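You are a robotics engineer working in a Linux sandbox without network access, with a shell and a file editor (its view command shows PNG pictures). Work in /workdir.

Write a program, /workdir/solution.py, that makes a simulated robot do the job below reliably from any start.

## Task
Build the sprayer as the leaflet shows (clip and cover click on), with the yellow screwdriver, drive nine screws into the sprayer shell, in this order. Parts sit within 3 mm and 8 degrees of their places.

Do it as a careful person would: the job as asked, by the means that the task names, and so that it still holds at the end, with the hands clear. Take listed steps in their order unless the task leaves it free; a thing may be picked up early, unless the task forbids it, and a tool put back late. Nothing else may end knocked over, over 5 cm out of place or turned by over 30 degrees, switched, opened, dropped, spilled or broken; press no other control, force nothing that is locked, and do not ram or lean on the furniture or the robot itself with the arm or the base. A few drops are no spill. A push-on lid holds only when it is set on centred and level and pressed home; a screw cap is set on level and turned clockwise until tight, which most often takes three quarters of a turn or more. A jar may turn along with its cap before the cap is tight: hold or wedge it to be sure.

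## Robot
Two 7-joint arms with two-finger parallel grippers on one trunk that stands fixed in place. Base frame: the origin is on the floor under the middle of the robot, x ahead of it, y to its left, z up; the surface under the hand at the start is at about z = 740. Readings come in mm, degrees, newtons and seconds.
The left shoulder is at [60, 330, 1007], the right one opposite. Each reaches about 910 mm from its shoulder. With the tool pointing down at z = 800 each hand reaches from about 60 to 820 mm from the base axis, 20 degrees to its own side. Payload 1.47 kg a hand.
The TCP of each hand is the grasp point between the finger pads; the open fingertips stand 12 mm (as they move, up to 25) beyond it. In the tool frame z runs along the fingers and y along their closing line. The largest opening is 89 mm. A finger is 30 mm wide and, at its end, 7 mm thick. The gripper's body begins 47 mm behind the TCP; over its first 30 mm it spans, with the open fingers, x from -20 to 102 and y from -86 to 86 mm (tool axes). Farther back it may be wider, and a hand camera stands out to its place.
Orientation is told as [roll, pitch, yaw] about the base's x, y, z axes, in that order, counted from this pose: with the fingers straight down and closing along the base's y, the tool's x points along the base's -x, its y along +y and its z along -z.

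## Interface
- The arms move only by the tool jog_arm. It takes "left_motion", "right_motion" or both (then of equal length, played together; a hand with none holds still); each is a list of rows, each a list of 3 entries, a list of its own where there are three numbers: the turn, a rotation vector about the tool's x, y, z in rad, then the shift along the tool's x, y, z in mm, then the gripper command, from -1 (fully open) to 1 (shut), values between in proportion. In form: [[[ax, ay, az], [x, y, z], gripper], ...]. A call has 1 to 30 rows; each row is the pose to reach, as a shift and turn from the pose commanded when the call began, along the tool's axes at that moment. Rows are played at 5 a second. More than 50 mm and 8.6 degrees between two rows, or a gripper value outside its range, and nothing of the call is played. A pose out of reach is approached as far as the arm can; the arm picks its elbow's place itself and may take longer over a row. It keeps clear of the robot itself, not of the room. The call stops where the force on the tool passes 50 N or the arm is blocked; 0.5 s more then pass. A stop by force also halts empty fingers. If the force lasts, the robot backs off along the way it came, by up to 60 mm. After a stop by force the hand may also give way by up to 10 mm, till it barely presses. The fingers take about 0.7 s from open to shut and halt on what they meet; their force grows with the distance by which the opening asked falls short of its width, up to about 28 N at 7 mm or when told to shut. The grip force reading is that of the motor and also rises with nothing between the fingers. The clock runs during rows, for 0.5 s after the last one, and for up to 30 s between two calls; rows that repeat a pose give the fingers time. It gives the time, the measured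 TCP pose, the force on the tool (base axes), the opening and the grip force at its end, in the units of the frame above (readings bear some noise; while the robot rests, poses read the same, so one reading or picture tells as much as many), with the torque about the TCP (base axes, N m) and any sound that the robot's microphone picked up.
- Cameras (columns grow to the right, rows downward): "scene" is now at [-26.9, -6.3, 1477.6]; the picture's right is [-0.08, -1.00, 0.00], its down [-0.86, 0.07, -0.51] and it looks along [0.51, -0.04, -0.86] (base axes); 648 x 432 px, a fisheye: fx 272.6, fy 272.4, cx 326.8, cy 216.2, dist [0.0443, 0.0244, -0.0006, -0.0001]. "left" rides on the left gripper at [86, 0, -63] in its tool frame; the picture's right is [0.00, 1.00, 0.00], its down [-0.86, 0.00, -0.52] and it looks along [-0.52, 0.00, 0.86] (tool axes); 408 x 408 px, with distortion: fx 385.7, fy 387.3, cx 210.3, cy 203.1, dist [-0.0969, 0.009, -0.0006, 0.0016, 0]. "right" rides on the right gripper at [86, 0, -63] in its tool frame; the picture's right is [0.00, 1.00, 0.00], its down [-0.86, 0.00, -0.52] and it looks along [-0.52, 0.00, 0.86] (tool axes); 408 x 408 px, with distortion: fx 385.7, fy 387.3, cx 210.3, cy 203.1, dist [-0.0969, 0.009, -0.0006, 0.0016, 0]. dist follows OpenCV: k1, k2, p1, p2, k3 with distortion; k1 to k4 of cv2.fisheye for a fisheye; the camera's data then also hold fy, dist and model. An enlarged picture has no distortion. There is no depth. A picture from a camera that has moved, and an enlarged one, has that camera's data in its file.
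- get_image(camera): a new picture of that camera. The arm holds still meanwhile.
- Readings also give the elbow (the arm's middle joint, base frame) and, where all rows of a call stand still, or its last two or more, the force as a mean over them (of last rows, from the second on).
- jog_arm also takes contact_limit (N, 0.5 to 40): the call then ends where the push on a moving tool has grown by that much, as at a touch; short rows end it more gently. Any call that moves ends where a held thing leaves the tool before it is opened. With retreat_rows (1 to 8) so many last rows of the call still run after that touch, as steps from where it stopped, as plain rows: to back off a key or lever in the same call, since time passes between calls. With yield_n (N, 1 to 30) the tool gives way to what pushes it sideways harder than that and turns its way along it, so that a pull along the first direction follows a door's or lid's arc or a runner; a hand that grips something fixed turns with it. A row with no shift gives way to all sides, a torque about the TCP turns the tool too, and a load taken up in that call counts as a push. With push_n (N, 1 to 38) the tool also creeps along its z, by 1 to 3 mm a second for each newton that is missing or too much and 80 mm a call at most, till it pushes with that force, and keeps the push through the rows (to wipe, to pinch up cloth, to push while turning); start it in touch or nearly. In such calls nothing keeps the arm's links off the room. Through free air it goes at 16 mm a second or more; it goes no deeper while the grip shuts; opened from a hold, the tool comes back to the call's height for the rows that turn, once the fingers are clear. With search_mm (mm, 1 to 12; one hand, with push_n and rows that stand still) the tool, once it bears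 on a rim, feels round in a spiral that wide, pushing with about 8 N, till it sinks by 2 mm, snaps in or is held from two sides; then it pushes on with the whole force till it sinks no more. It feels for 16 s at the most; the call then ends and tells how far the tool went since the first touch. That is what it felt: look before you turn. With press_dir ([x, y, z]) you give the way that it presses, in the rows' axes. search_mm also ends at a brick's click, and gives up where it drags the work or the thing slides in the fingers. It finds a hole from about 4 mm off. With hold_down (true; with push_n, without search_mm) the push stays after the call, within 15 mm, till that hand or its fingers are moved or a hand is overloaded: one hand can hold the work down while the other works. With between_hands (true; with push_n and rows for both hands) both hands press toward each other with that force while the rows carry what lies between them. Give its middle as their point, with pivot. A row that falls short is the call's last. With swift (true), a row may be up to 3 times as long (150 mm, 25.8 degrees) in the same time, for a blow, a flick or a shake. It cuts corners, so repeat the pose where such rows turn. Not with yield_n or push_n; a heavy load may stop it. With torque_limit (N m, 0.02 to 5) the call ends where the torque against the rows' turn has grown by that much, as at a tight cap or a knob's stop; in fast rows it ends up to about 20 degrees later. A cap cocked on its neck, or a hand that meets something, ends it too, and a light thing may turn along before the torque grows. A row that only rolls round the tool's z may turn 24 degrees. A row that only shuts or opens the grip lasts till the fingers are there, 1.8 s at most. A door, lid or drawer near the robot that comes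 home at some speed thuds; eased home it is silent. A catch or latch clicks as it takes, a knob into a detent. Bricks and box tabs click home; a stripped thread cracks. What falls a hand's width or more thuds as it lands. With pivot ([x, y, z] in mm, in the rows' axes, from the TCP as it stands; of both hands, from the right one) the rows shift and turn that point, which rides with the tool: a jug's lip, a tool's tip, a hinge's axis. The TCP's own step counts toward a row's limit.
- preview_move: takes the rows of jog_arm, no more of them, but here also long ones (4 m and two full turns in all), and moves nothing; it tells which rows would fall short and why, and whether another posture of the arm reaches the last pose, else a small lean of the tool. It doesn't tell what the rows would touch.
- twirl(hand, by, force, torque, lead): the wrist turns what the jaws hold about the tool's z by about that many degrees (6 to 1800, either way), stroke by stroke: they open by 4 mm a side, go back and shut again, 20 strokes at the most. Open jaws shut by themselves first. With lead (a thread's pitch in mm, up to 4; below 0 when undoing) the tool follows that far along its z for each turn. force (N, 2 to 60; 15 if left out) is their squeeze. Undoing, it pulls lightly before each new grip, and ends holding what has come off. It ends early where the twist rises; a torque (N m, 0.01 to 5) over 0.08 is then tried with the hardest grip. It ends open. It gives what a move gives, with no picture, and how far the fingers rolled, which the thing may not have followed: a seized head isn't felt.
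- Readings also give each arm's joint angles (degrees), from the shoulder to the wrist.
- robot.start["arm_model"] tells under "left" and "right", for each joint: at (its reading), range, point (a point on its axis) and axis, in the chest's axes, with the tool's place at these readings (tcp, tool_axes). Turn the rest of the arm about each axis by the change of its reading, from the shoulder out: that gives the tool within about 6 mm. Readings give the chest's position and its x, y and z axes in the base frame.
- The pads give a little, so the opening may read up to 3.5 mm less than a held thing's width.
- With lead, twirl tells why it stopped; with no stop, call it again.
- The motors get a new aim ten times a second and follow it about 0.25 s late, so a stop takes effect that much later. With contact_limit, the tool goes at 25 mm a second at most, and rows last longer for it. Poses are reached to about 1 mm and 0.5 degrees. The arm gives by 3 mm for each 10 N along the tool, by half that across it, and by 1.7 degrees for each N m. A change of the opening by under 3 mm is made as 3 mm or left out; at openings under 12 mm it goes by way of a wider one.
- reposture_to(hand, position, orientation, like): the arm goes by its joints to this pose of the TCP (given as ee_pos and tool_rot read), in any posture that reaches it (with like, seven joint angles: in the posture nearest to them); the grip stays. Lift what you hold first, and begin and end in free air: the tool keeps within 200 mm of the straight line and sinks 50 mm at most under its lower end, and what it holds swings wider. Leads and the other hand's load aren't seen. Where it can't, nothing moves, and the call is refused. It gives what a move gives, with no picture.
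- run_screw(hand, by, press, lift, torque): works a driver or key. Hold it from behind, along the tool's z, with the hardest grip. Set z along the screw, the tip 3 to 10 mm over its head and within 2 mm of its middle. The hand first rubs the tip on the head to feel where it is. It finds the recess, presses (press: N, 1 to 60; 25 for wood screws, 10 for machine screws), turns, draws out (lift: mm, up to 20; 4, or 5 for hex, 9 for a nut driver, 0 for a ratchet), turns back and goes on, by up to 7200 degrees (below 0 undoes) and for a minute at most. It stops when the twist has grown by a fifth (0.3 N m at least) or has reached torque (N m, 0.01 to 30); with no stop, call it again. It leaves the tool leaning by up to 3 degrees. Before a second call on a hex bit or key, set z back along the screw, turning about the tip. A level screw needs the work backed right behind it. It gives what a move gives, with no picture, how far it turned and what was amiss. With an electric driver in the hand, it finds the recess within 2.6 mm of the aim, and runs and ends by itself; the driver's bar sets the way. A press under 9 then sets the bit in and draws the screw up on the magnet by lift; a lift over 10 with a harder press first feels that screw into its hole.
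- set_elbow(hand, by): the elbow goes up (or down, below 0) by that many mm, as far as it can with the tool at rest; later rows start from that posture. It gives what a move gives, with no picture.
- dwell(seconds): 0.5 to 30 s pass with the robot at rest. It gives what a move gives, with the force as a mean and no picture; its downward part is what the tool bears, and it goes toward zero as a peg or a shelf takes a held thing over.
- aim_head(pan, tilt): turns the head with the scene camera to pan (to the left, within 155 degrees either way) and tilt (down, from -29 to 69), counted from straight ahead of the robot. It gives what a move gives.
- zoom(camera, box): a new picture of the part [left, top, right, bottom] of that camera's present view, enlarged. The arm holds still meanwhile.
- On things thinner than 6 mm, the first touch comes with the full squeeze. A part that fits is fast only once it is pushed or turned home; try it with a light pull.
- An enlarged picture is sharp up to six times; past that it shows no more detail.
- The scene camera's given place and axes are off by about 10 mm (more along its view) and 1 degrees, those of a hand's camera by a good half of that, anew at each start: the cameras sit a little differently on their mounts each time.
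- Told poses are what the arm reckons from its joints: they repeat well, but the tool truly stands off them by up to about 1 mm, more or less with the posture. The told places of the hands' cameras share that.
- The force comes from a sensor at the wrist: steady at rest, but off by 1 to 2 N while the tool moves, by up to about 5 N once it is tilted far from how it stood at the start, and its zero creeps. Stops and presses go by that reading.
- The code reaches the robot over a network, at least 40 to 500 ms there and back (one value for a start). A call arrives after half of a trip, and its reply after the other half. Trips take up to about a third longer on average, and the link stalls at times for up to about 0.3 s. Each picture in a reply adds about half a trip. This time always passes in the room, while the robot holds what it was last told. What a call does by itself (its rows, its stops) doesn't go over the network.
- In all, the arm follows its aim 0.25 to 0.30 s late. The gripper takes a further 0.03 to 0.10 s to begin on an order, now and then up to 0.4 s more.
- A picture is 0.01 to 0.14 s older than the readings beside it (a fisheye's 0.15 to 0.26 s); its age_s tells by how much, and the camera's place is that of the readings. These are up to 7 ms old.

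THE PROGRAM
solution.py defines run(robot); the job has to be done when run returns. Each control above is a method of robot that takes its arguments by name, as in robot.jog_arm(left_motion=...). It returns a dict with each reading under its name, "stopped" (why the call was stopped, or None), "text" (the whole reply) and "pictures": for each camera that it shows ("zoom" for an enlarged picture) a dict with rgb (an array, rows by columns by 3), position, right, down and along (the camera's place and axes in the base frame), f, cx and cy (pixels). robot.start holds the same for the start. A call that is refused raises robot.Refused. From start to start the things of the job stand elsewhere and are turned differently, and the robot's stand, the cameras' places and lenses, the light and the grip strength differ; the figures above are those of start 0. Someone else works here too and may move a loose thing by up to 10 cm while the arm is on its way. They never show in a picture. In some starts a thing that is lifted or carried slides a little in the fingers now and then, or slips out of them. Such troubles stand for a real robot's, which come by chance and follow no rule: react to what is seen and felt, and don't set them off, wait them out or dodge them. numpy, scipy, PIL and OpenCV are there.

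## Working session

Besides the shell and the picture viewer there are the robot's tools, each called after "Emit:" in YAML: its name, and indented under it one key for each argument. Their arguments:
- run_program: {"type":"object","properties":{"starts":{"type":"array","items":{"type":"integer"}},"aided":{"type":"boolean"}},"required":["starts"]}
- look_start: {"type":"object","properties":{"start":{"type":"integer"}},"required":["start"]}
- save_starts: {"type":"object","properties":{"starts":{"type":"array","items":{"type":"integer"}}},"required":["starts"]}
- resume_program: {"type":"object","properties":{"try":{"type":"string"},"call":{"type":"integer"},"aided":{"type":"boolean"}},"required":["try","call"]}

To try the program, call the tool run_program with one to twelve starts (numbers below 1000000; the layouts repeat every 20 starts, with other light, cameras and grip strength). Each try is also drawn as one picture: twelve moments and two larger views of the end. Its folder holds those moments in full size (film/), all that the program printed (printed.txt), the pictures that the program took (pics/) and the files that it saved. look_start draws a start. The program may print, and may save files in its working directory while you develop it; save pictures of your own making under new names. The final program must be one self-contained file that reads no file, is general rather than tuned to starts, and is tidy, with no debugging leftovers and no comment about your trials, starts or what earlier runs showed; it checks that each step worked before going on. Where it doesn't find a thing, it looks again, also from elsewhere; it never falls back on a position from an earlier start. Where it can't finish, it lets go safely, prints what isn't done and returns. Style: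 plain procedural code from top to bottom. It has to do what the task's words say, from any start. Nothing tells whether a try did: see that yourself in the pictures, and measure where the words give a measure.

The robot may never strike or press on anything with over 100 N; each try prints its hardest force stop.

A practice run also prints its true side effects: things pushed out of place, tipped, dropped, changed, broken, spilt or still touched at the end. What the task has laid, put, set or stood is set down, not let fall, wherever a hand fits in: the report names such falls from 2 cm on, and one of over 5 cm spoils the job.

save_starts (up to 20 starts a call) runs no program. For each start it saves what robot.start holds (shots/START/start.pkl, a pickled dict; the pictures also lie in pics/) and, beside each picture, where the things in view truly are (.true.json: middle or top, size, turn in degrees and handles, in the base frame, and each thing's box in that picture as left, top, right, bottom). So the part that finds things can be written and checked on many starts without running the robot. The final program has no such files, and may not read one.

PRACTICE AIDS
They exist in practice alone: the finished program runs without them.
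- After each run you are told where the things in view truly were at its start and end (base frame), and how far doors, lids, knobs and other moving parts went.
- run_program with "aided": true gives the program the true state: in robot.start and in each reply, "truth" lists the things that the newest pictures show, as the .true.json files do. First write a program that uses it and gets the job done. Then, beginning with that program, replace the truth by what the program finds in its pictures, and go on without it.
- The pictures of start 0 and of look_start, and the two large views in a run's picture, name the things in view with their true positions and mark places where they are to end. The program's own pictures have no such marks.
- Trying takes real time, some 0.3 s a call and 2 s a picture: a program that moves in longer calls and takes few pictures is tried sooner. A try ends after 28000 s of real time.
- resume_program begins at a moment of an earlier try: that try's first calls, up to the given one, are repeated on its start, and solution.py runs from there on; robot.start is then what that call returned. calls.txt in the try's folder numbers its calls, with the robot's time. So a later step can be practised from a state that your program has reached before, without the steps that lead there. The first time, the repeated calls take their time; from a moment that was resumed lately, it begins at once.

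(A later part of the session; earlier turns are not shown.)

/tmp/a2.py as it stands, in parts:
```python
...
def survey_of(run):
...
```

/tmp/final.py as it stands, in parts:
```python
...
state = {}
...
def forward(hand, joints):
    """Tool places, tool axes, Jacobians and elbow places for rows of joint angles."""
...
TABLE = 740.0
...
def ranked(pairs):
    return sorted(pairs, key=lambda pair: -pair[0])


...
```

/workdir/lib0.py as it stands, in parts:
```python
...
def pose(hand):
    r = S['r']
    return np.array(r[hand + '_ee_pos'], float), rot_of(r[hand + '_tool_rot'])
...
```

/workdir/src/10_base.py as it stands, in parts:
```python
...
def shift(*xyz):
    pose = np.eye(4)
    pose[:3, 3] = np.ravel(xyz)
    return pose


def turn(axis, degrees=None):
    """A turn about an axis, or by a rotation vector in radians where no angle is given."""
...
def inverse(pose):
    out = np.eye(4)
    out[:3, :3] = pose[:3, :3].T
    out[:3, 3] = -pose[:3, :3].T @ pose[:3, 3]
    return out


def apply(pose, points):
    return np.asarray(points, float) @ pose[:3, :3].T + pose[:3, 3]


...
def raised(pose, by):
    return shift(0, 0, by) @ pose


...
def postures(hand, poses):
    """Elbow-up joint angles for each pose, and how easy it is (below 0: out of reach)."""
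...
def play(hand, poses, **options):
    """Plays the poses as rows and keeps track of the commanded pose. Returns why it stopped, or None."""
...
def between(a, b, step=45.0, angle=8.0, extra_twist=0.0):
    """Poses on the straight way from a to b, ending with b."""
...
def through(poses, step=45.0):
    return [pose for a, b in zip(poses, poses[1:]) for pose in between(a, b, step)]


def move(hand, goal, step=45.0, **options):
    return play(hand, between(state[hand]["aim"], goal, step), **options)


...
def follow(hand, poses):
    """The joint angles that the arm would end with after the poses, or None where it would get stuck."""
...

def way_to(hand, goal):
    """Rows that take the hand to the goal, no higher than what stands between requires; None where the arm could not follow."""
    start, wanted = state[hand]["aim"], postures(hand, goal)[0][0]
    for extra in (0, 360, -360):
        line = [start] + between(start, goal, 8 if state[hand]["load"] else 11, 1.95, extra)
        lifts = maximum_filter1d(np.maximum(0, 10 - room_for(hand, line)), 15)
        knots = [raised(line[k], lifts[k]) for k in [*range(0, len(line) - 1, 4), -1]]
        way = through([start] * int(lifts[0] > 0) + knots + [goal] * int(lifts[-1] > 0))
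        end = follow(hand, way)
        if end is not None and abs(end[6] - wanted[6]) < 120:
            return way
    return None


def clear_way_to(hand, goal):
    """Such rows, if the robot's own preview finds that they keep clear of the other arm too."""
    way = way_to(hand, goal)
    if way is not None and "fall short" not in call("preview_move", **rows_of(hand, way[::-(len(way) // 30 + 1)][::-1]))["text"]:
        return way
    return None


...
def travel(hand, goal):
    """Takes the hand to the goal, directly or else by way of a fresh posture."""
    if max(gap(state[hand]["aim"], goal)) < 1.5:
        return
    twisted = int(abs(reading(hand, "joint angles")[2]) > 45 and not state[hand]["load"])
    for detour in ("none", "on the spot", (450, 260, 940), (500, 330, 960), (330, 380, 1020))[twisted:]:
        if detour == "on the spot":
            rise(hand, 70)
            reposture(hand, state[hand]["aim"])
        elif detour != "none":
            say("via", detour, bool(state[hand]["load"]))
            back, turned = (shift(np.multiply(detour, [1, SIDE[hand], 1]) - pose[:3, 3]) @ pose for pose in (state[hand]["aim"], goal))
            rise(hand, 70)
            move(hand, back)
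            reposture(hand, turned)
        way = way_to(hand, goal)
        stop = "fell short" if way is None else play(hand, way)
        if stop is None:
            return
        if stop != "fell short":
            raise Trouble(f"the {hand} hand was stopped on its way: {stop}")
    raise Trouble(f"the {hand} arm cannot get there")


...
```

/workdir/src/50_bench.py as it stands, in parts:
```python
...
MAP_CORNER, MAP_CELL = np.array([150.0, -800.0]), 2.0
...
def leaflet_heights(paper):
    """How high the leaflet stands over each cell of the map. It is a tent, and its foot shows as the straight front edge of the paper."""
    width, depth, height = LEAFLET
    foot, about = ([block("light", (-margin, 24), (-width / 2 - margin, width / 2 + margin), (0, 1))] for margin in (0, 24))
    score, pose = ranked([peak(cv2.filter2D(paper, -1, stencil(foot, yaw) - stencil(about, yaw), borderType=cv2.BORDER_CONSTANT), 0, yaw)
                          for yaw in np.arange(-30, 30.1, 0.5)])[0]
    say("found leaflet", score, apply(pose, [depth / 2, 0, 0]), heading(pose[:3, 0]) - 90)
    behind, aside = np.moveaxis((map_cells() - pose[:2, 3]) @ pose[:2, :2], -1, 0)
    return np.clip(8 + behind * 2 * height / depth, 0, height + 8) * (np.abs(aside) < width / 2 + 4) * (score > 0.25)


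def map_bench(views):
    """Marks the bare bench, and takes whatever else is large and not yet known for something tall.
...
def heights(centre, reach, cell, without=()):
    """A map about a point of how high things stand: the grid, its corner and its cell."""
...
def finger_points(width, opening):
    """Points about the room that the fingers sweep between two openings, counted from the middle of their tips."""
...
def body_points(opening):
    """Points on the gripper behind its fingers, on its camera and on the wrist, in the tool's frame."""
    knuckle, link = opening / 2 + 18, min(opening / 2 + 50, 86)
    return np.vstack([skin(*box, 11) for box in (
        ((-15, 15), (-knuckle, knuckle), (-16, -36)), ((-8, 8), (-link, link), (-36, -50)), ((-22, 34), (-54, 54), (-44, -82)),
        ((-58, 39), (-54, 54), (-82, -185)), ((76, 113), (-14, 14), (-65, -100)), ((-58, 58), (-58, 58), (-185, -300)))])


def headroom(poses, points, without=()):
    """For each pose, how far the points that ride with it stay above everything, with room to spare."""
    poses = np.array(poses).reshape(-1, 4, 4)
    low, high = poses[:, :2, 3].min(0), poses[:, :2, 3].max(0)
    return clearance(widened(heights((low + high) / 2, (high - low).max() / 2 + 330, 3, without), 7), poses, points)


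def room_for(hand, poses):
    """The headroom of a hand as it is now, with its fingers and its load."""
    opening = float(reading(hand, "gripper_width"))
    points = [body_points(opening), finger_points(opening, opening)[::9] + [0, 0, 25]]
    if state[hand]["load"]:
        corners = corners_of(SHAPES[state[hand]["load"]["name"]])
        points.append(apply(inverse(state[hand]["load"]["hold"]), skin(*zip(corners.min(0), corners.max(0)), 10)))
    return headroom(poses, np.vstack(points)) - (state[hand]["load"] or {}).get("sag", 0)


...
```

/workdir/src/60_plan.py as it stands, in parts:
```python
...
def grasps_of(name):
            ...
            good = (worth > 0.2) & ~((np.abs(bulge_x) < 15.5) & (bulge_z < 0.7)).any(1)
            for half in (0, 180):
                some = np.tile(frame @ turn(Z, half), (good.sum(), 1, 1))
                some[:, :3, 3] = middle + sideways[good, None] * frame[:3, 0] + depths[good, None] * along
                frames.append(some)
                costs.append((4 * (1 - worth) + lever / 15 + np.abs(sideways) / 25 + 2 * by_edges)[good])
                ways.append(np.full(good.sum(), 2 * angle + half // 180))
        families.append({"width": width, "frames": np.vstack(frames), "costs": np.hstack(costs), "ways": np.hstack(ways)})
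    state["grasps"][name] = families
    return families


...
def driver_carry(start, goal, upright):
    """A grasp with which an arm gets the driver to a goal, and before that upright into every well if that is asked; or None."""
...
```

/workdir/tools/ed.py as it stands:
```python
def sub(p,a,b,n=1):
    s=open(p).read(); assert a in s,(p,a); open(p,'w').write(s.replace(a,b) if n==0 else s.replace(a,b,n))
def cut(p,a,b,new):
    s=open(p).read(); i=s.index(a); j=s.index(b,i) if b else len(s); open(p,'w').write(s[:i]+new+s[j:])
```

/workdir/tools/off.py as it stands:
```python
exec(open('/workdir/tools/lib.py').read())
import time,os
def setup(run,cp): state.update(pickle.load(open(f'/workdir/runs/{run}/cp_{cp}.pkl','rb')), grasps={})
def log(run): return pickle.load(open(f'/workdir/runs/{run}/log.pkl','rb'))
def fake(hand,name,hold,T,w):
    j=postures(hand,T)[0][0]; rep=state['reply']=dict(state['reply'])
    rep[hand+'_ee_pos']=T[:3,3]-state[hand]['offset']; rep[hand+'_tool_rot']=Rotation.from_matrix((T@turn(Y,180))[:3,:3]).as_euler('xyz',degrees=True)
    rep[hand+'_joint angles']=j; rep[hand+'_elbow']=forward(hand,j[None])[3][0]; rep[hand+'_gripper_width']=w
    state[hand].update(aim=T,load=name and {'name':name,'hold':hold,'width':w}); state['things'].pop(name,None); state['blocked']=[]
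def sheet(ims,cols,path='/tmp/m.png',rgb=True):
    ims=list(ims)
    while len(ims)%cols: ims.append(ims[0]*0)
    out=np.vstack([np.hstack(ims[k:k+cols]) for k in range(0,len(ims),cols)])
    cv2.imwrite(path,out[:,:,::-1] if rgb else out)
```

View /tmp/m.png

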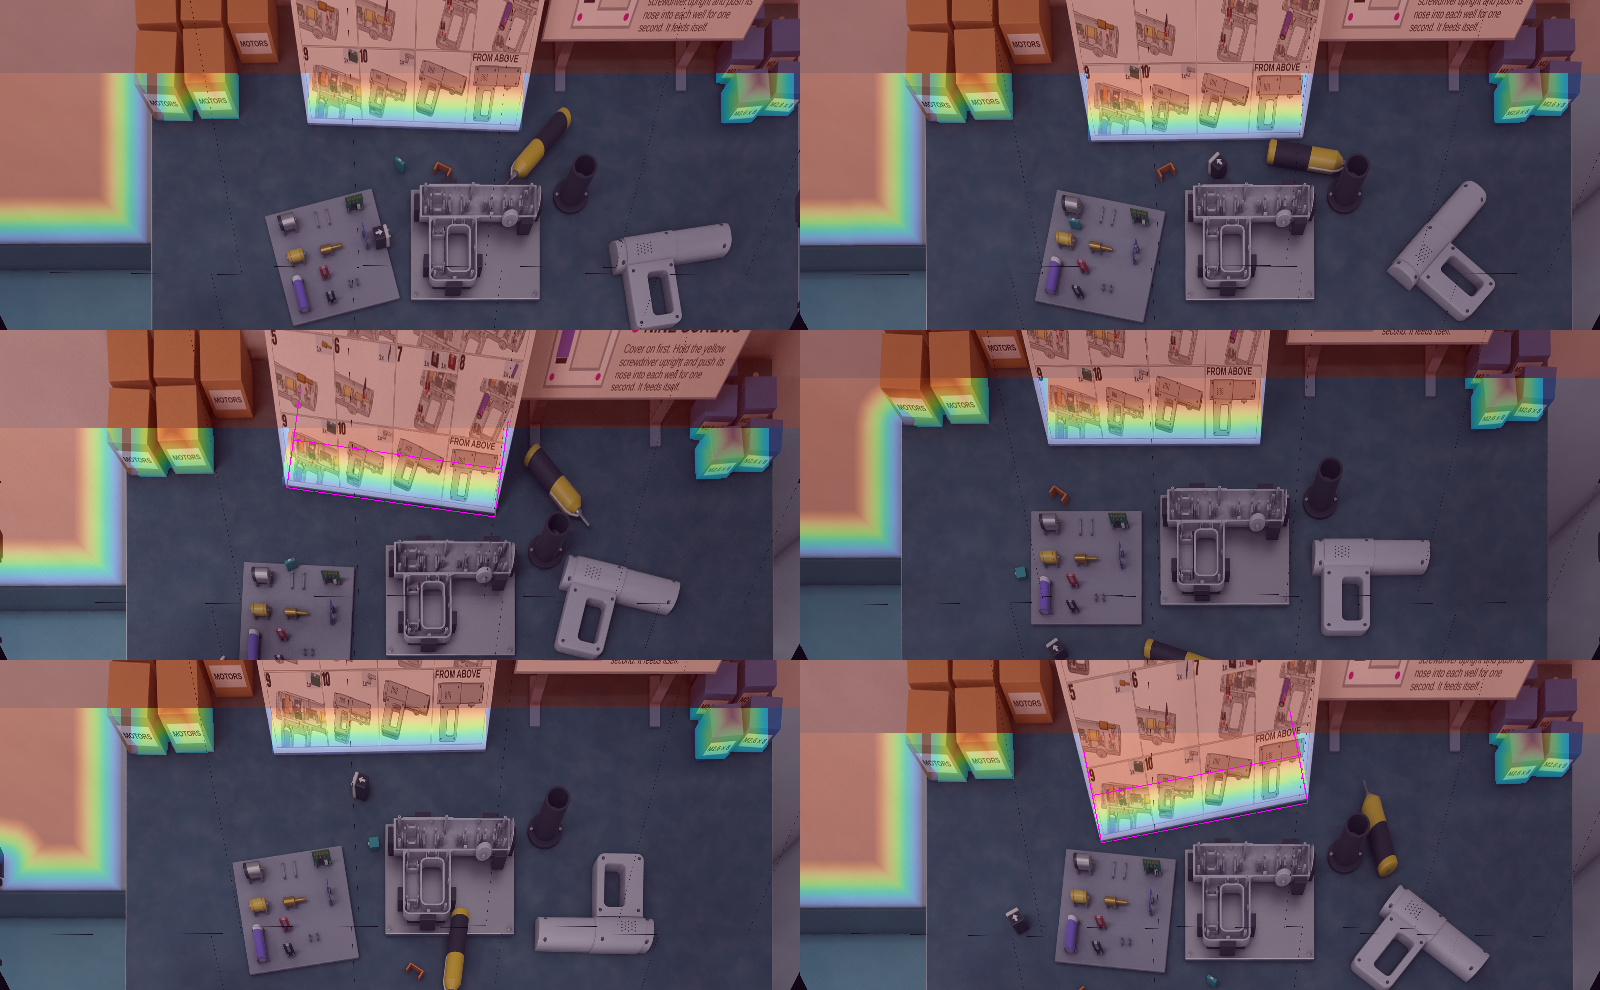

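```bash
cd /workdir && sed -i 's/np.abs(aside) < width \/ 2 + 4/np.abs(aside) < width \/ 2 + 6/' src/50_bench.py && grep -h -A1 -E "^reposture|^via" runs/03[789]_*/out.txt | grep -E "^reposture|^via|refused" | cut -c1-220 | head -70; grep -c -E "^reposture" runs/03[789]_*/out.txt | tr '\n' ' '
```

```text
reposture right [80.6, -30.0, -49.2, 125.5, -23.1, 76.4, -138.7] [20.84, -17.95, -0.05, 126.56, -0.21, 71.48, -159.24] [419.9, -194.1, 1019.4]
reposture left [119.4, -48.1, -82.0, 129.5, -58.8, 79.8, -33.2] [29.03, -2.06, -3.99, 134.01, -14.99, 52.26, -65.27] [447.19, 191.27, 882.43]
reposture left [75.6, 44.1, -47.2, 78.2, 32.5, 71.5, 116.6] [44.06, 34.83, 0.0, 79.27, -0.0, 65.91, 134.06] [513.23, -108.42, 901.75]
reposture left [21.4, 8.3, 47.2, 130.9, -23.5, 49.6, -55.2] [72.38, 5.67, -4.56, 130.99, -14.88, 48.01, -61.75] [255.44, -56.34, 848.87]
reposture right [-109.3, -11.0, 124.5, 124.1, 54.1, 52.2, 71.7] [5.18, 6.37, 12.98, 125.32, 43.46, 45.06, 78.2] [512.85, -91.88, 908.88]
reposture left [79.1, 20.1, -55.2, 114.7, 20.3, 55.2, -26.5] [28.29, 11.88, 0.04, 115.22, 0.1, 52.9, -11.79] [506.78, 88.91, 891.46]
reposture right [52.3, -73.3, -43.7, 130.1, -44.8, 110.3, -72.0] [-35.28, -36.51, -0.01, 135.51, -0.06, 81.04, -125.26] [299.96, -500.03, 1050.06]
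reposture right [-15.4, 15.6, 61.1, 118.4, -29.2, 60.6, -58.6] [46.46, 7.96, -4.5, 119.24, -13.36, 56.08, -70.11] [440.21, -39.66, 898.15]
reposture left [156.9, -41.3, -126.8, 79.2, 3.9, 77.9, 82.7] [5.1, 30.81, 10.24, 77.99, 29.47, 83.38, 68.0] [591.13, 75.73, 981.3]
reposture right [57.1, 42.2, -48.7, 81.4, 32.3, 71.0, -75.0] [23.36, 32.5, -0.01, 82.83, -0.01, 64.73, -56.7] [629.51, -83.99, 902.86]
reposture right [80.0, -26.9, -68.9, 142.6, 6.4, 36.0, -74.2] [-0.51, -8.73, 9.18, 139.64, 43.84, 47.27, -101.45] [466.64, -179.94, 919.18]
reposture right [70.4, -6.2, -47.0, 138.5, -51.0, 42.5, 100.7] [33.04, -4.25, -10.29, 138.96, -46.87, 39.91, 98.08] [502.29, -221.89, 899.84]
reposture right [80.7, -30.2, -49.1, 125.1, -22.8, 76.9, -138.8] [20.71, -18.05, 0.0, 126.16, 0.04, 71.98, -159.29] [419.4, -193.9, 1022.1]
reposture left [94.5, 44.7, -62.3, 77.0, 9.4, 68.5, 71.6] [62.08, 30.34, -10.02, 75.7, -27.11, 72.53, 91.39] [515.22, -119.61, 1003.6]
reposture left [152.5, -47.0, -117.3, 93.1, -54.4, 75.7, -51.4] [22.23, 28.24, -4.76, 96.81, -11.52, 57.36, -75.54] [621.07, 188.46, 862.24]
reposture left [39.8, -2.7, -49.7, 141.8, 13.5, 32.9, 119.1] [-14.13, -1.78, 4.22, 141.6, 17.04, 33.55, 116.42] [486.97, 383.27, 855.46]
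reposture right [120.7, 37.0, -79.9, 120.6, 42.8, 60.2, 78.5] [48.83, 9.17, -0.06, 123.44, -0.16, 47.44, 108.91] [375.9, 29.97, 866.23]
reposture left [68.4, 31.9, -49.6, 103.0, 28.5, 58.2, -32.7] [26.22, 22.41, 0.02, 104.12, 0.04, 53.42, -13.84] [560.11, 83.49, 869.48]
reposture left [2.3, -10.7, 61.6, 128.1, -32.5, 45.5, -94.2] [77.62, -4.85, -10.4, 127.08, -44.86, 51.69, -85.92] [341.7, -75.58, 982.78]
reposture left [83.2, 40.3, -50.4, 69.4, 36.5, 75.6, -39.8] [51.25, 31.07, 1.3, 71.25, 3.4, 68.52, -23.74] [454.67, -201.42, 1002.68]
reposture right [-13.2, 22.2, 65.4, 97.3, -37.3, 100.2, 147.3] [47.08, 10.85, -6.21, 99.32, -21.71, 91.16, 134.48] [453.99, -109.58, 1000.97]
reposture left [127.4, -33.9, -90.1, 126.7, -51.2, 66.9, -55.1] [33.68, 1.73, -4.52, 130.27, -15.81, 49.01, -80.36] [465.04, 146.85, 882.74]
reposture right [70.3, -88.7, -39.4, 127.7, -52.4, 126.7, -58.5] [-35.3, -36.54, 0.0, 135.62, -0.04, 80.93, -125.28] [300.14, -500.23, 1049.38]
reposture right [-89.0, -36.5, 107.9, 110.1, 39.4, 63.4, 2.9] [29.49, 14.74, 0.02, 112.25, 0.04, 52.99, 29.71] [513.83, -73.12, 886.14]
reposture left [110.7, 4.0, -52.0, 132.3, 4.6, 45.3, 25.6] [58.93, 2.25, 0.04, 132.11, 0.1, 45.69, 28.94] [286.17, -46.09, 866.97]
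reposture right [18.3, -10.1, 45.2, 145.8, -6.7, 44.2, -72.3] [67.14, -6.92, -3.89, 145.41, -17.16, 45.6, -64.24] [255.25, -20.7, 850.77]
reposture right [62.9, 15.5, -49.0, 117.1, 15.1, 58.4, 5.7] [16.11, 10.51, 0.59, 117.46, 1.61, 56.89, 15.83] [516.06, -188.34, 883.7]
reposture right [-27.5, 14.9, 51.1, 114.7, -23.9, 64.4, -44.7] [23.84, 9.85, -3.94, 115.28, -11.02, 61.28, -54.27] [520.16, -201.01, 902.72]
reposture right [82.4, -24.6, -50.2, 122.2, -19.3, 74.9, -139.9] [23.22, -14.52, -0.0, 122.97, -0.0, 71.56, -156.78] [430.1, -171.1, 1022.1]
reposture left [119.5, -49.1, -81.5, 129.4, -59.0, 80.8, -32.8] [29.01, -2.06, -3.94, 133.94, -14.86, 52.37, -65.37] [446.9, 191.0, 882.51]
reposture left [76.1, 44.2, -47.6, 78.3, 33.0, 71.6, 116.2] [44.14, 34.9, 0.01, 79.46, 0.04, 65.61, 133.95] [512.54, -109.37, 899.83]
reposture left [21.6, 8.7, 47.1, 130.5, -23.6, 49.9, -55.0] [72.39, 5.96, -4.55, 130.76, -14.84, 47.98, -61.72] [255.73, -57.3, 848.01]
reposture right [-113.7, -11.7, 128.7, 123.0, 53.2, 53.3, 72.2] [5.08, 7.41, 12.89, 124.26, 42.19, 46.22, 78.82] [512.99, -92.08, 905.5]
reposture left [76.0, 17.7, -50.9, 115.4, 17.0, 54.2, -23.8] [28.5, 11.69, 0.02, 115.49, 0.04, 52.7, -11.6] [505.39, 87.9, 891.41]
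reposture right [48.0, 23.2, -45.7, 104.4, 22.4, 71.7, 13.6] [6.46, 17.1, 2.05, 105.02, 5.5, 68.47, 25.96] [549.05, -236.93, 899.67]
reposture right [19.2, 27.5, 49.2, 104.5, -23.9, 59.1, 18.0] [61.78, 19.22, 0.03, 105.36, 0.07, 55.48, 1.85] [318.62, 152.88, 888.91]
reposture right [61.5, 35.9, -48.2, 89.4, 25.7, 79.1, -11.6] [24.8, 26.86, 0.33, 90.37, 0.92, 74.65, 4.76] [549.99, -96.36, 899.8]
reposture left [156.7, -41.2, -126.5, 79.3, 3.7, 77.8, 82.8] [5.11, 30.92, 10.22, 77.79, 29.42, 83.42, 67.91] [591.85, 75.9, 981.39]
reposture right [150.9, 28.0, -112.7, 150.1, -1.4, 24.3, 60.9] [44.69, -10.84, -8.03, 146.54, -49.53, 36.52, 95.45] [434.66, -127.62, 898.07]
reposture left [138.0, 10.3, -92.4, 123.2, 2.0, 27.4, 16.8] [51.73, -0.11, -4.42, 122.65, -18.6, 28.85, 31.39] [457.84, -76.68, 1003.6]
reposture left [135.9, -44.6, -102.2, 112.3, -57.6, 74.9, -43.2] [24.87, 14.85, -5.19, 116.58, -13.53, 51.57, -71.48] [542.66, 195.58, 862.47]
reposture right [54.3, -74.7, -43.4, 129.7, -45.7, 111.9, -70.6] [-35.25, -36.5, -0.01, 135.54, -0.08, 80.95, -125.27] [300.06, -500.1, 1050.04]
reposture left [146.5, -39.3, -116.6, 102.8, -49.7, 70.4, -51.7] [22.22, 21.57, -4.98, 105.95, -12.28, 54.85, -74.99] [589.54, 202.1, 868.41]
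reposture right [77.5, 34.0, -51.0, 96.3, 15.8, 62.2, -95.9] [40.35, 24.22, -4.53, 96.66, -11.48, 61.14, -78.09] [543.75, -24.14, 899.44]
reposture left [106.7, -29.7, -49.3, 137.2, -33.9, 56.8, -133.3] [52.87, -18.92, -1.29, 139.03, -6.36, 48.9, -154.68] [327.16, 15.94, 969.2]
reposture left [112.5, -58.1, -82.4, 130.5, -68.1, 84.6, -37.5] [19.99, -0.33, -4.56, 136.09, -16.61, 46.61, -72.91] [469.53, 254.38, 862.96]
reposture right [121.4, -12.0, -55.9, 143.5, -28.0, 50.8, -54.1] [69.0, -6.75, -3.87, 144.54, -16.6, 46.7, -62.87] [245.61, -13.34, 853.78]
reposture right [76.1, 38.0, -49.8, 90.5, 30.9, 66.1, -20.5] [38.32, 27.91, 0.01, 91.98, -0.0, 60.08, -1.69] [526.87, 38.8, 891.14]
reposture left [10.8, 45.7, 48.8, 79.1, -34.6, 70.7, -17.8] [43.58, 35.51, 0.02, 80.52, 0.08, 63.99, -36.46] [516.48, -105.39, 887.63]
reposture left [81.3, 14.8, -58.2, 123.4, 14.9, 61.8, -6.1] [25.17, 8.08, 0.4, 123.41, 1.29, 60.46, 4.78] [441.02, 142.84, 863.76]
reposture right [-5.1, 17.7, 53.4, 113.5, -17.0, 56.6, -123.5] [44.36, 11.18, -0.02, 114.08, -0.05, 54.58, -135.53] [424.41, 25.75, 903.24]
reposture right [77.4, 20.6, -46.8, 98.1, -17.5, 61.7, 86.0] [46.92, 15.71, -10.59, 96.94, -30.66, 66.09, 94.15] [574.85, -70.8, 1002.06]
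reposture left [140.5, -39.5, -114.3, 101.9, -50.5, 71.8, -56.7] [17.19, 20.82, -4.95, 104.79, -12.35, 55.87, -80.21] [604.05, 248.01, 881.89]
reposture left [117.2, -75.8, -56.0, 154.1, -88.7, 82.5, -101.9] [41.35, -33.44, -2.15, 159.86, -33.9, 22.51, -132.83] [375.73, 85.66, 970.19]
reposture right [-13.6, 31.0, 64.4, 114.0, -31.9, 54.8, -53.8] [43.22, 14.9, 1.02, 115.87, 2.58, 48.31, -77.65] [425.49, 34.51, 866.28]
reposture right [-134.9, -43.2, 139.8, 77.5, 54.8, 70.2, 83.4] [12.19, 36.53, 9.04, 80.45, 21.94, 56.78, 98.05] [663.64, -41.3, 908.61]
reposture left [69.3, 8.7, -55.2, 127.9, -6.5, 44.2, -101.1] [19.85, 5.19, -4.88, 127.19, -15.8, 45.68, -94.25] [524.52, 241.23, 880.15]
reposture right [72.3, 39.1, -64.9, 102.6, 35.7, 53.0, -164.2] [22.18, 20.5, -3.65, 104.52, -8.63, 46.0, -135.66] [626.7, -159.89, 900.09]
reposture left [75.0, 28.7, -51.1, 110.7, 13.2, 50.6, -100.6] [34.05, 19.35, -5.37, 110.46, -13.18, 50.8, -82.59] [546.31, 102.84, 863.37]
reposture left [101.9, 5.7, -49.0, 124.5, -42.5, 37.2, -95.0] [66.53, 3.89, -12.9, 123.98, -46.86, 39.22, -92.32] [436.86, -61.33, 949.3]
reposture right [-10.1, 44.6, 52.1, 80.5, -35.8, 71.7, -44.8] [25.32, 33.17, -0.02, 82.17, -0.06, 64.38, -64.31] [624.55, -63.61, 900.52]
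reposture right [28.0, -13.2, -47.5, 135.4, 1.4, 47.3, 119.6] [-24.56, -8.86, 3.51, 135.21, 14.89, 48.71, 109.51] [471.72, -452.43, 927.91]
reposture left [33.2, 43.4, -49.7, 70.5, 64.9, 95.2, 64.9] [-3.72, 34.51, 11.2, 73.3, 30.34, 77.6, 77.79] [667.16, 153.51, 982.38]
reposture right [-16.6, 33.3, 51.6, 95.3, -28.0, 65.4, -137.2] [24.64, 23.11, 0.06, 96.69, 0.13, 60.24, -155.04] [582.12, -89.53, 906.05]
reposture right [60.3, 3.0, -48.6, 117.1, 13.8, 53.4, 124.3] [9.07, 2.02, 3.33, 117.32, 10.9, 52.98, 126.41] [550.96, -192.78, 965.8]
reposture left [5.8, 12.6, 54.1, 117.8, -57.9, 49.2, -84.9] [69.33, 7.59, -13.63, 119.09, -44.8, 40.86, -92.41] [435.28, -89.1, 951.94]
reposture left [77.9, -31.4, -46.8, 125.1, -22.8, 78.6, -139.5] [19.54, -19.71, -0.02, 126.21, -0.12, 73.54, -160.36] [415.4, 204.5, 1030.8]
reposture left [62.3, 35.8, -51.4, 103.0, 19.5, 51.8, -114.2] [23.47, 24.58, -5.34, 103.34, -12.51, 50.5, -93.41] [614.26, 181.73, 862.49]
reposture right [88.9, 36.7, -47.8, 96.7, 28.7, 72.5, -7.8] [50.0, 27.03, 0.8, 98.07, 2.06, 66.73, 9.88] [388.52, 84.19, 853.53]
reposture left [138.3, -28.9, -83.3, 130.5, -77.8, 45.2, -96.4] [54.32, -1.88, -8.03, 134.12, -47.36, 21.09, -113.01] [436.32, -45.05, 946.37]
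runs/037_start15/out.txt:12 runs/037_start20/out.txt:7 runs/037_start33/out.txt:9 runs/037_start35/out.txt:11 runs/037_start36/out.txt:5 runs/037_start37/out.txt:7 runs/037_start39/out.txt:15 runs/037_start50/out.txt:10 runs/038_start41/out.txt:10 runs/038_start42/out.txt:10 runs/038_start43/out.txt:6 runs/038_start44/out.txt:7 runs/038_start45/out.txt:11 runs/038_start46/out.txt:10 runs/038_start47/out.txt:9 runs/038_start48/out.txt:11 runs/038_start49/out.txt:12 runs/038_start51/out.txt:10 runs/039_start52/out.txt:8 runs/039_start53/out.txt:17 runs/039_start54/out.txt:6 runs/039_start55/out.txt:9 runs/039_start56/out.txt:6 runs/039_start57/out.txt:13 runs/039_start58/out.txt:15 runs/039_start59/out.txt:14 runs/039_start60/out.txt:9 runs/039_start61/out.txt:13 runs/039_start62/out.txt:8 runs/039_start68/out.txt:14 
```

```bash
cd /workdir && cat > /tmp/a4.py <<'EOF'
exec(open('/tmp/a2.py').read().split("if __name__")[0])
import re,ast
_say=say
def say(*a): pass
rows=[]
for d in sorted(glob.glob('/workdir/runs/03[789]_start*')):
    run=d.split('/')[-1]
    setup(run,'shell'); vs=survey_of(run); th=dict(state['things'])
    for k in ('clip','switch','head'): state['things'].pop(k,None)
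    map_bench(vs)
    L=open(d+'/out.txt').read().split('\n')
    for i,l in enumerate(L):
        if l.startswith('reposture') and '->' in L[i+1]:
            hand=l.split()[1]; a,b,p=[np.array(ast.literal_eval(x)) for x in re.findall(r'\[[^\]]*\]',l)]
            b=np.array(ast.literal_eval(re.findall(r'\[[^\]]*\]',L[i+1])[0]))
            J=np.linspace(a,b,21); tcp,axes,_,elb=forward(hand,J)
            P=np.tile(np.eye(4),(21,1,1)); P[:,:3,:3]=axes; P[:,:3,3]=tcp
            room=headroom(P,np.vstack([body_points(89),finger_points(20,89)[::9]+[0,0,25]]))
            rows.append((room.min(),run,hand,p,np.linalg.norm(tcp-tcp[0],axis=1).max(),tcp[:,2].min()-tcp[0,2],tcp[:,0].max()-tcp[0,0],room[0],elb[:,2].min(),np.abs(a-b).max()))
rows.sort(key=lambda r:r[0])
for r in rows[:25]: _say(*r)
print(len(rows), np.percentile([r[4] for r in rows],[50,90,100]), np.percentile([r[6] for r in rows],[50,90,100]))
EOF
python /tmp/a4.py; grep -n -B1 -A1 reposture runs/039_start53/calls.txt | cut -c1-200 | head -30
```

```text
-31.14 037_start35 right [434.66, -127.62, 898.07] 127.01 -114.97 0.0 90.5 1275.23 108.2
-5.72 038_start46 right [692.41, -123.61, 847.42] 43.74 -37.14 1.0 45.16 1154.74 53.8
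9.8 038_start41 left [592.99, 298.13, 848.53] 225.16 -0.14 20.16 9.8 1233.9 125.8
10.28 038_start51 left [461.58, -211.22, 848.63] 44.04 -37.85 0.0 47.73 1170.67 51.5
11.3 038_start48 right [472.55, -84.53, 850.45] 76.66 -65.24 0.22 82.29 1198.31 64.2
12.1 039_start59 left [674.25, 70.46, 845.09] 60.14 -51.45 0.35 55.84 1075.62 64.3
15.97 039_start59 left [674.39, 70.43, 847.92] 57.89 -49.68 0.0 58.26 1081.1 62.2
20.73 038_start48 right [699.47, -120.8, 889.6] 63.16 -53.62 0.0 82.82 1154.67 59.5
23.32 039_start60 left [536.59, -61.51, 882.95] 55.17 -48.98 0.0 72.86 1203.33 61.3
24.55 037_start15 right [629.51, -83.99, 902.86] 30.31 -27.9 0.64 44.38 1200.93 49.5
25.85 037_start20 right [375.9, 29.97, 866.23] 79.1 -69.67 0.0 102.33 1235.52 80.1
26.65 039_start68 left [643.49, 121.79, 863.65] 48.92 -42.14 0.0 59.89 1167.33 59.8
28.39 038_start43 left [591.44, 45.22, 870.03] 48.41 -42.39 0.0 71.64 1189.03 58.0
31.16 039_start60 right [644.71, -163.52, 879.46] 36.21 -31.65 0.07 63.45 1173.0 54.5
32.77 037_start39 right [626.7, -159.89, 900.09] 53.02 -48.57 0.6 82.29 1220.3 60.0
34.23 038_start48 left [640.76, 80.26, 869.52] 41.77 -36.35 0.23 71.16 1171.17 54.1
35.15 038_start51 left [552.3, -117.76, 888.01] 38.39 -34.38 0.36 71.78 1192.25 48.7
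35.74 037_start50 left [624.77, 107.0, 865.38] 34.1 -29.66 0.75 63.44 1176.05 52.4
36.46 039_start59 left [674.51, 68.65, 847.23] 43.92 -38.94 0.16 76.11 1119.65 55.0
37.77 038_start45 right [564.13, -40.1, 908.26] 67.5 -62.3 0.57 101.98 1209.4 61.2
40.05 037_start50 left [614.26, 181.73, 862.49] 27.91 -25.41 0.38 68.27 1225.51 46.6
40.15 039_start61 right [476.33, 15.79, 887.96] 32.67 -30.07 0.61 70.72 1241.22 59.0
40.36 039_start54 right [662.99, 5.97, 903.82] 56.06 -50.95 0.0 98.94 1166.53 63.1
40.51 039_start68 right [693.91, -180.72, 898.64] 42.94 -38.2 0.41 88.92 1189.09 55.4
40.93 038_start48 left [603.48, -40.79, 882.95] 43.06 -38.08 0.06 70.24 1189.76 52.6
302 [ 29.65 185.04 538.64] [ 0.33 10.38 50.27]
41-41 31.7 s zoom
42:42 34.1 s reposture_to
43-43 37.2 s jog_arm
--
94-94 82.7 s jog_arm
95:95 85.3 s reposture_to
96-96 88.6 s jog_arm
--
118-118 117.2 s zoom
119:119 120.2 s reposture_to
120-120 124.9 s jog_arm
--
127-127 164.5 s jog_arm
128:128 166.3 s reposture_to
129-129 167.4 s jog_arm
--
233-233 354.3 s jog_arm
234:234 356.4 s reposture_to
235-235 360.7 s jog_arm
--
241-241 377.3 s jog_arm
242:242 380.7 s reposture_to
243-243 384.5 s jog_arm
--
256-256 399.5 s jog_arm
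257:257 403.0 s reposture_to
258-258 404.6 s jog_arm
--
312-312 472.9 s jog_arm
313:313 475.0 s reposture_to
```

```bash
cd /workdir && cat > /tmp/e2.py <<'EOF'
exec(open('/workdir/tools/ed.py').read())
p='/workdir/src/10_base.py'
cut(p,'def way_to(hand, goal):','def clear_way_to(','''def ground_tracks(hand, goal, extra_twist):
    """Finely spaced poses from the hand to the goal: straight, or drawn back towards the robot round something tall. The best first."""
    start, step, tracks = state[hand]["aim"], 8 if state[hand]["load"] else 11, []
    for back in (0, 80, 160, 240):
        first, last = (shift(min(0, max(start[0, 3], goal[0, 3]) - back - pose[0, 3]), 0, 0) @ pose for pose in (start, goal))
        line = [start] + between(start, first, step) + between(first, last, step, 1.95, extra_twist) + between(last, goal, step)
        climbing = np.maximum(0, -90 - room_for(hand, line, 30)).sum()
        tracks.append((-back - climbing / 10, line))
        if not climbing:
            break
    if len(tracks) > 1: say("   tracks", np.array([c for c, _ in tracks]))
    return [line for _, line in ranked(tracks)]


def way_to(hand, goal):
    """Rows that take the hand to the goal, no higher than what stands between requires; None where the arm could not follow."""
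    start, wanted = state[hand]["aim"], postures(hand, goal)[0][0]
    for extra_twist in (0, 360, -360):
        for line in ground_tracks(hand, goal, extra_twist):
            lifts = maximum_filter1d(np.maximum(0, 10 - room_for(hand, line)), 15)
            knots = [raised(line[k], lifts[k]) for k in [*range(1, len(line) - 2, 4), -1]]
            way = through([start] * int(lifts[1] > 0) + knots + [goal] * int(lifts[-1] > 0))
            end = follow(hand, way)
            if end is not None and abs(end[6] - wanted[6]) < 120:
                return way
    return None


''')
sub(p,"            move(hand, back)\n","            play(hand, way_to(hand, back) or between(state[hand][\"aim\"], back))\n")
p='/workdir/src/50_bench.py'
sub(p,'def headroom(poses, points, without=()):\n    """For each pose, how far the points that ride with it stay above everything, with room to spare."""',
 'def headroom(poses, points, without=(), margin=7):\n    """For each pose, how far the points that ride with it stay above everything that is within a margin of them."""')
sub(p,'3, without), 7), poses, points)','3, without), margin), poses, points)')
sub(p,'def room_for(hand, poses):','def room_for(hand, poses, margin=7):')
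sub(p,'headroom(poses, np.vstack(points)) -','headroom(poses, np.vstack(points), (), margin) -')
EOF
python /tmp/e2.py; cat > /tmp/a5.py <<'EOF'
exec(open('/tmp/a2.py').read().split("if __name__")[0])
def remap(run,cp):
    setup(run,'shell'); vs=survey_of(run)
    for k in ('clip','switch','head'): state['things'].pop(k,None)
    map_bench(vs); t=state['tall']; setup(run,cp); state['tall']=t; state['blocked']=[]
ims=[]
for run in ('039_start52','038_start46','038_start47','039_start60','039_start62','039_start53','039_start55'):
    remap(run,'screws'); d=state['things']['driver']; t0=time.time()
    c=driver_carry(d,d,True)
    if not c: print(run,'NONE'); continue
    hand=c['hand']; T=c['start']@c['hold']; say(run,hand,c['cost'],c['yaw'],T[:3,3],T[:3,2],time.time()-t0)
    T0=raised(T,25); fake(hand,'driver',c['hold'],T0,34); state[hand]['load']['sag']=1
    goal=shift(apply(state["things"]["cover"], [0, 20, 45])) @ turn(Z, c['yaw']) @ c['hold']
    t0=time.time(); way=way_to(hand,goal)
    if way is None: print('no way'); continue
    say(len(way),room_for(hand,way).min(),max(p[2,3] for p in way),time.time()-t0)
    im=cv2.applyColorMap(np.clip((heights(np.array([600,0]),800,2)[0][175:625]-TABLE)/300*255,0,255).astype(np.uint8),cv2.COLORMAP_TURBO)
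    def dot(p,c):
        q=((p[:2]-MAP_CORNER)/MAP_CELL).astype(int); cv2.circle(im,(int(q[1]),int(q[0])),0,c,-1)
    for p in way:
        for q in apply(p,body_points(34)[::9]):
            if q[2]<1010: dot(q,(255,255,255))
    for p in way:
        for q in apply(p@inverse(c['hold']),np.outer(np.linspace(-91,91,90),X)): dot(q,(0,255,255))
    ims.append(im[::-1,::-1][30:350,250:700])
sheet(ims,3,rgb=False)
EOF
python /tmp/a5.py
```

```text
found leaflet 0.51148874 [805.67, 11.4, 0.0] -97.5
039_start52 right 0.36 130 [729.74, -300.57, 767.9] [-0.0, -0.0, -1.0] 0.82
   tracks [-227.22, -144.93, -224.93, -306.79]
17 10.05 857.89 0.09
found leaflet 0.5200277 [888.44, -33.37, 0.0] -92.0
038_start46 right 0.26 280 [740.7, -276.29, 769.14] [0.0, -0.0, -1.0] 1.3
22 -13.65 849.55 0.07
found leaflet 0.49631825 [864.49, 9.68, 0.0] -89.0
038_start47 right 0.77 280 [717.2, -205.05, 771.99] [0.02, 0.09, -1.0] 1.24
10 -18.47 868.69 0.04
found leaflet 0.51405835 [822.56, 7.24, 0.0] -78.5
039_start60 right 0.98 290 [679.16, -355.83, 773.31] [0.2, 0.24, -0.95] 1.11
37 10.0 885.55 0.18
found leaflet 0.5175929 [826.49, 163.68, 0.0] -89.0
039_start62 right 0.56 290 [740.68, -199.79, 767.99] [0.06, -0.06, -1.0] 1.13
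22 10.2 852.46 0.07
found leaflet 0.51895463 [788.49, -41.68, 0.0] -91.0
039_start53 right 0.08 120 [610.25, 24.3, 767.99] [0.05, -0.26, -0.97] 1.45
22 10.05 870.73 0.06
found leaflet 0.49400833 [772.44, 6.63, 0.0] -92.0
039_start55 right 4.06 110 [624.34, -144.01, 775.7] [0.13, -0.01, -0.99] 1.22
7 13.49 873.84 0.03
```

View /tmp/m.png

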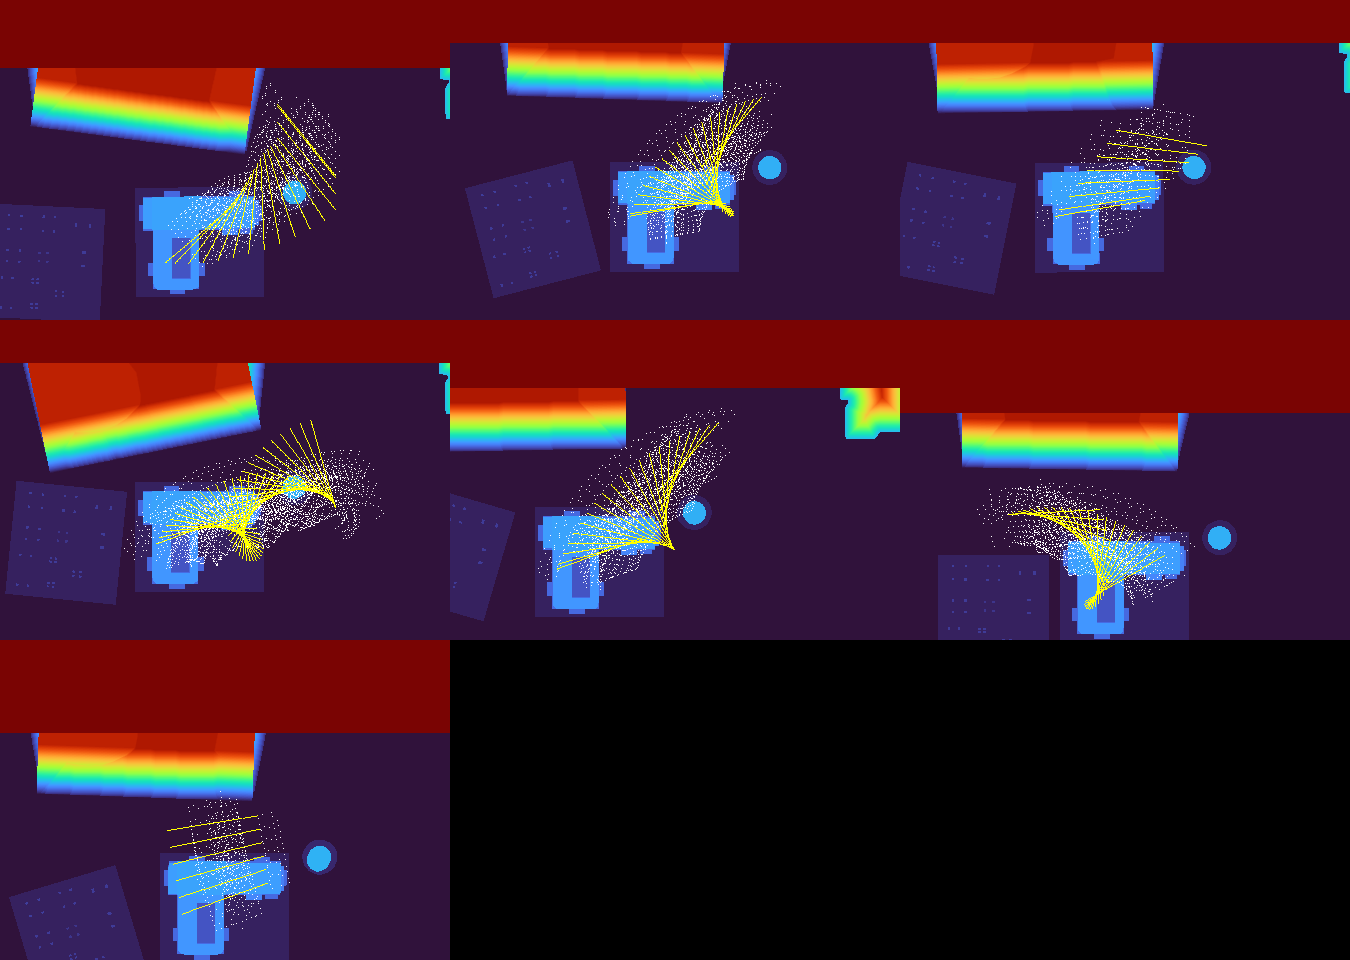

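```bash
cd /workdir && cat > /tmp/e3.py <<'EOF'
exec(open('/workdir/tools/ed.py').read())
p='/workdir/src/10_base.py'
sub(p,"[*range(1, len(line) - 2, 4), -1]","[*range(0, len(line) - 2, 4), -1]")
sub(p,"int(lifts[1] > 0)","int(lifts[0] > 0)")
sub('/workdir/src/60_plan.py','    state["grasps"][name] = families\n','    state["grasps"] = {name: families}\n')
EOF
python /tmp/e3.py; sed -n '/===== black/,$p' runs/039_start54/out.txt | cut -c1-230 | head -90; ls runs/039_start54
```

```text
===== black 576.0 60.97
inspect black left 1.82 [482.64, 246.82, 762.48] [-89.96, 0.28, -0.02] moved [0.66, 0.3] ground [0.39, 0.28] 
 plan black left True 3.13 16 0.0 hold [0.0, 12.0, 30.3] [0.0, -0.0, -1.0] tool z [-0.0, 0.0, -1.0] goal [537.64, 25.05, 777.05] [0.0, 0.0, 1.0]
  hover 1.83 [-0.5, -0.19, 0.0] 0.0
    home [0.08, -0.02, 0.33] 0.19
   lower 5 False off [-0.38, 0.32, 0.27] F [0.0, 0.1, 0.0]
  width 16.0 16 28.2 [0.2, 0.2, 0.9]
   glance black moved 0.47 share 0.94 None [-0.07, -0.33, 0.07] w 16.0
      > stopped in row 8 (left hand): the held thing left the tool; the commanded pose is now the measured one HEARD None
TROUBLE the left hand was stopped on its way: stopped in row 8 (left hand): the held thing left the tool; the commanded pose is now the measured one 604.5 
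  let go: the black has slipped out of the fingers
  spots black [[363.13, -48.5, 763.08], [643.03, -100.23, 785.0], [675.56, -35.22, 785.0], [644.63, -67.31, 785.0], [638.79, 11.22, 785.0], [616.88, -33.46, 785.0]] near [537.04, 24.92, 816.99]
reposture left [68.4, 17.7, -59.3, 99.7, 47.7, 76.8, -103.4] [7.86, 10.09, 10.21, 101.08, 31.48, 67.7, -93.97] [543.53, 64.61, 1021.71]
   -> [8.1, 10.2, 9.9, 101.0, 31.5, 67.9, -94.0] (np.float64(0.48647403683390605), np.float64(0.19172473725396394))
   tumbled 0.32 against 0.08
inspect black left 0.27 [355.46, -41.44, 754.38] [-176.65, 18.07, -53.37] moved [13.57, 168.95] ground [0.0, 0.0] 
   tumbled 1.16 against 0.9
inspect black right 1.11 [639.85, -105.93, 780.9] [-90.28, 6.03, -171.65] moved [7.7, 169.85] ground [0.0, 0.0] 
TROUBLE there is no way to grasp the black 649.9 
   tumbled 1.22 against 1.08
inspect black right 1.17 [640.51, -105.01, 781.8] [85.38, 4.54, 174.28] moved [1.44, 176.99] ground [0.0, 0.0] 
TROUBLE there is no way to grasp the black 693.7 
   tumbled 1.14 against 1.25
inspect black right 1.25 [640.91, -104.53, 782.24] [85.57, 5.28, 173.6] moved [0.77, 1.03] ground [0.0, 0.0] 
TROUBLE there is no way to grasp the black 736.6 
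   tumbled 1.23 against 1.33
inspect black right 1.33 [656.57, -123.5, 760.51] [132.4, -0.45, -178.53] moved [32.82, 47.45] ground [0.36, 1.54] 
   tumbled 1.1 against 1.48
inspect black right 1.48 [657.11, -123.33, 760.27] [133.86, -0.03, -179.64] moved [0.58, 1.5] ground [0.12, 0.36] 
TROUBLE there is no way to grasp the black 797.5 
   tumbled 1.25 against 1.57
inspect black right 1.57 [657.27, -122.95, 760.16] [137.56, 0.07, -179.84] moved [0.41, 3.7] ground [0.01, 0.18] 
calls.txt
cp_black.pkl
cp_clip.pkl
cp_filter.pkl
cp_green.pkl
cp_head.pkl
cp_jet.pkl
cp_lamp.pkl
cp_motor.pkl
cp_shell.pkl
film
film.png
out.txt
pics
printed.txt
solution.py
```

```bash
cd /workdir && sed -n '/===== black/,$p' runs/039_start61/out.txt | grep -v -E "home|reposture|->" | cut -c1-230 | head -70
```

```text
===== black 742.8 156.74
inspect black right 1.69 [382.77, 245.59, 763.0] [-90.68, 0.03, -0.04] moved [1.24, 0.53] ground [0.91, 0.05] 
 plan black right True 3.12 16 0.0 hold [0.0, 12.0, 30.3] [0.0, -0.0, -1.0] tool z [-0.0, 0.0, -1.0] goal [437.13, 24.91, 777.06] [-0.0, 0.0, 1.0]
  hover 1.83 [-0.47, 0.28, -0.0] 0.0
   lower 5 False off [-0.61, 0.19, 0.27] F [-0.1, -0.1, -0.4]
  width 16.0 16 27.4 [-0.2, -0.3, 0.0]
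   glance black moved 1.31 share 0.86 None [-0.99, 0.92, 0.34] w 16.0
      > stopped in row 7 (right hand): the held thing left the tool; the commanded pose is now the measured one HEARD None
TROUBLE the right hand was stopped on its way: stopped in row 7 (right hand): the held thing left the tool; the commanded pose is now the measured one 764.7 
  let go: the black has slipped out of the fingers
  spots black [[543.17, -62.11, 785.0], [543.84, -42.14, 772.67], [577.71, -42.71, 782.67], [540.87, -95.12, 785.0], [516.59, 20.62, 772.66], [447.9, 25.25, 772.66]] near [431.35, 46.35, 814.17]
   tumbled 1.49 against 0.94
inspect black right 1.44 [447.19, 43.84, 771.39] [177.27, -8.38, -166.63] moved [18.65, 171.37] ground [0.0, 0.0] 
   tumbled 1.74 against 1.26
inspect black left 1.69 [452.4, 51.61, 764.83] [4.4, 9.49, -172.02] moved [11.43, 172.92] ground [0.0, 0.0] 
TROUBLE there is no way to grasp the black 803.5 
   tumbled 1.54 against 1.12
inspect black right 1.49 [446.89, 41.17, 766.68] [0.18, -47.46, 157.52] moved [11.94, 64.77] ground [0.0, 0.0] 
   tumbled 1.33 against 1.15
inspect black right 1.28 [437.78, 39.53, 752.65] [-41.91, -6.85, 100.36] moved [16.81, 92.71] ground [0.0, 0.0] 
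TROUBLE there is no way to grasp the black 847.8 
   tumbled 1.83 against 1.32
inspect black right 1.78 [450.41, 40.04, 768.13] [10.29, -21.7, 152.44] moved [19.98, 82.39] ground [0.0, 0.0] 
   tumbled 1.61 against 1.25
inspect black right 1.56 [444.96, 45.15, 766.31] [177.23, -10.04, -176.42] moved [7.68, 175.86] ground [0.0, 0.0] 
```

```bash
cd /workdir && cat > /tmp/a6.py <<'EOF'
exec(open('/workdir/tools/off.py').read())
ims=[]
for run,cnt in (('039_start54',0),('039_start61',0)):
    txt=open(f'/workdir/runs/{run}/out.txt').read()
    c=int([l for l in txt.split('\n') if l.startswith('CHECKPOINT black')][0].split()[2])
    fs=[f for f in sorted(glob.glob(f'/workdir/runs/{run}/pics/*_zoom.png'),key=lambda f:int(os.path.basename(f).split('_')[0])) if int(os.path.basename(f).split('_')[0])>c]
    print(run,c,[os.path.basename(f)[:-9] for f in fs])
    for f in (fs[4:5]+fs[7:8]+fs[-2:] if run.endswith('54') else fs[4:8]):
        ims.append(cv2.resize(cv2.imread(f),(408,408)))
sheet(ims,4,rgb=False)
EOF
python /tmp/a6.py
```

```text
039_start54 328 ['329', '333', '336', '342', '343', '345', '347', '349', '351', '355', '359', '363', '369', '370', '372', '373', '376', '379', '382', '386', '394', '398', '400', '403', '405', '409', '411', '415', '417', '421', '423', '425', '427', '431', '433']
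039_start61 504 ['505', '508', '510', '515', '519', '527', '528', '535', '536', '537', '545', '546', '548', '549', '551', '553', '557', '561', '569', '572', '574', '578', '580', '583', '585', '588', '590', '596', '598', '600', '602']
```

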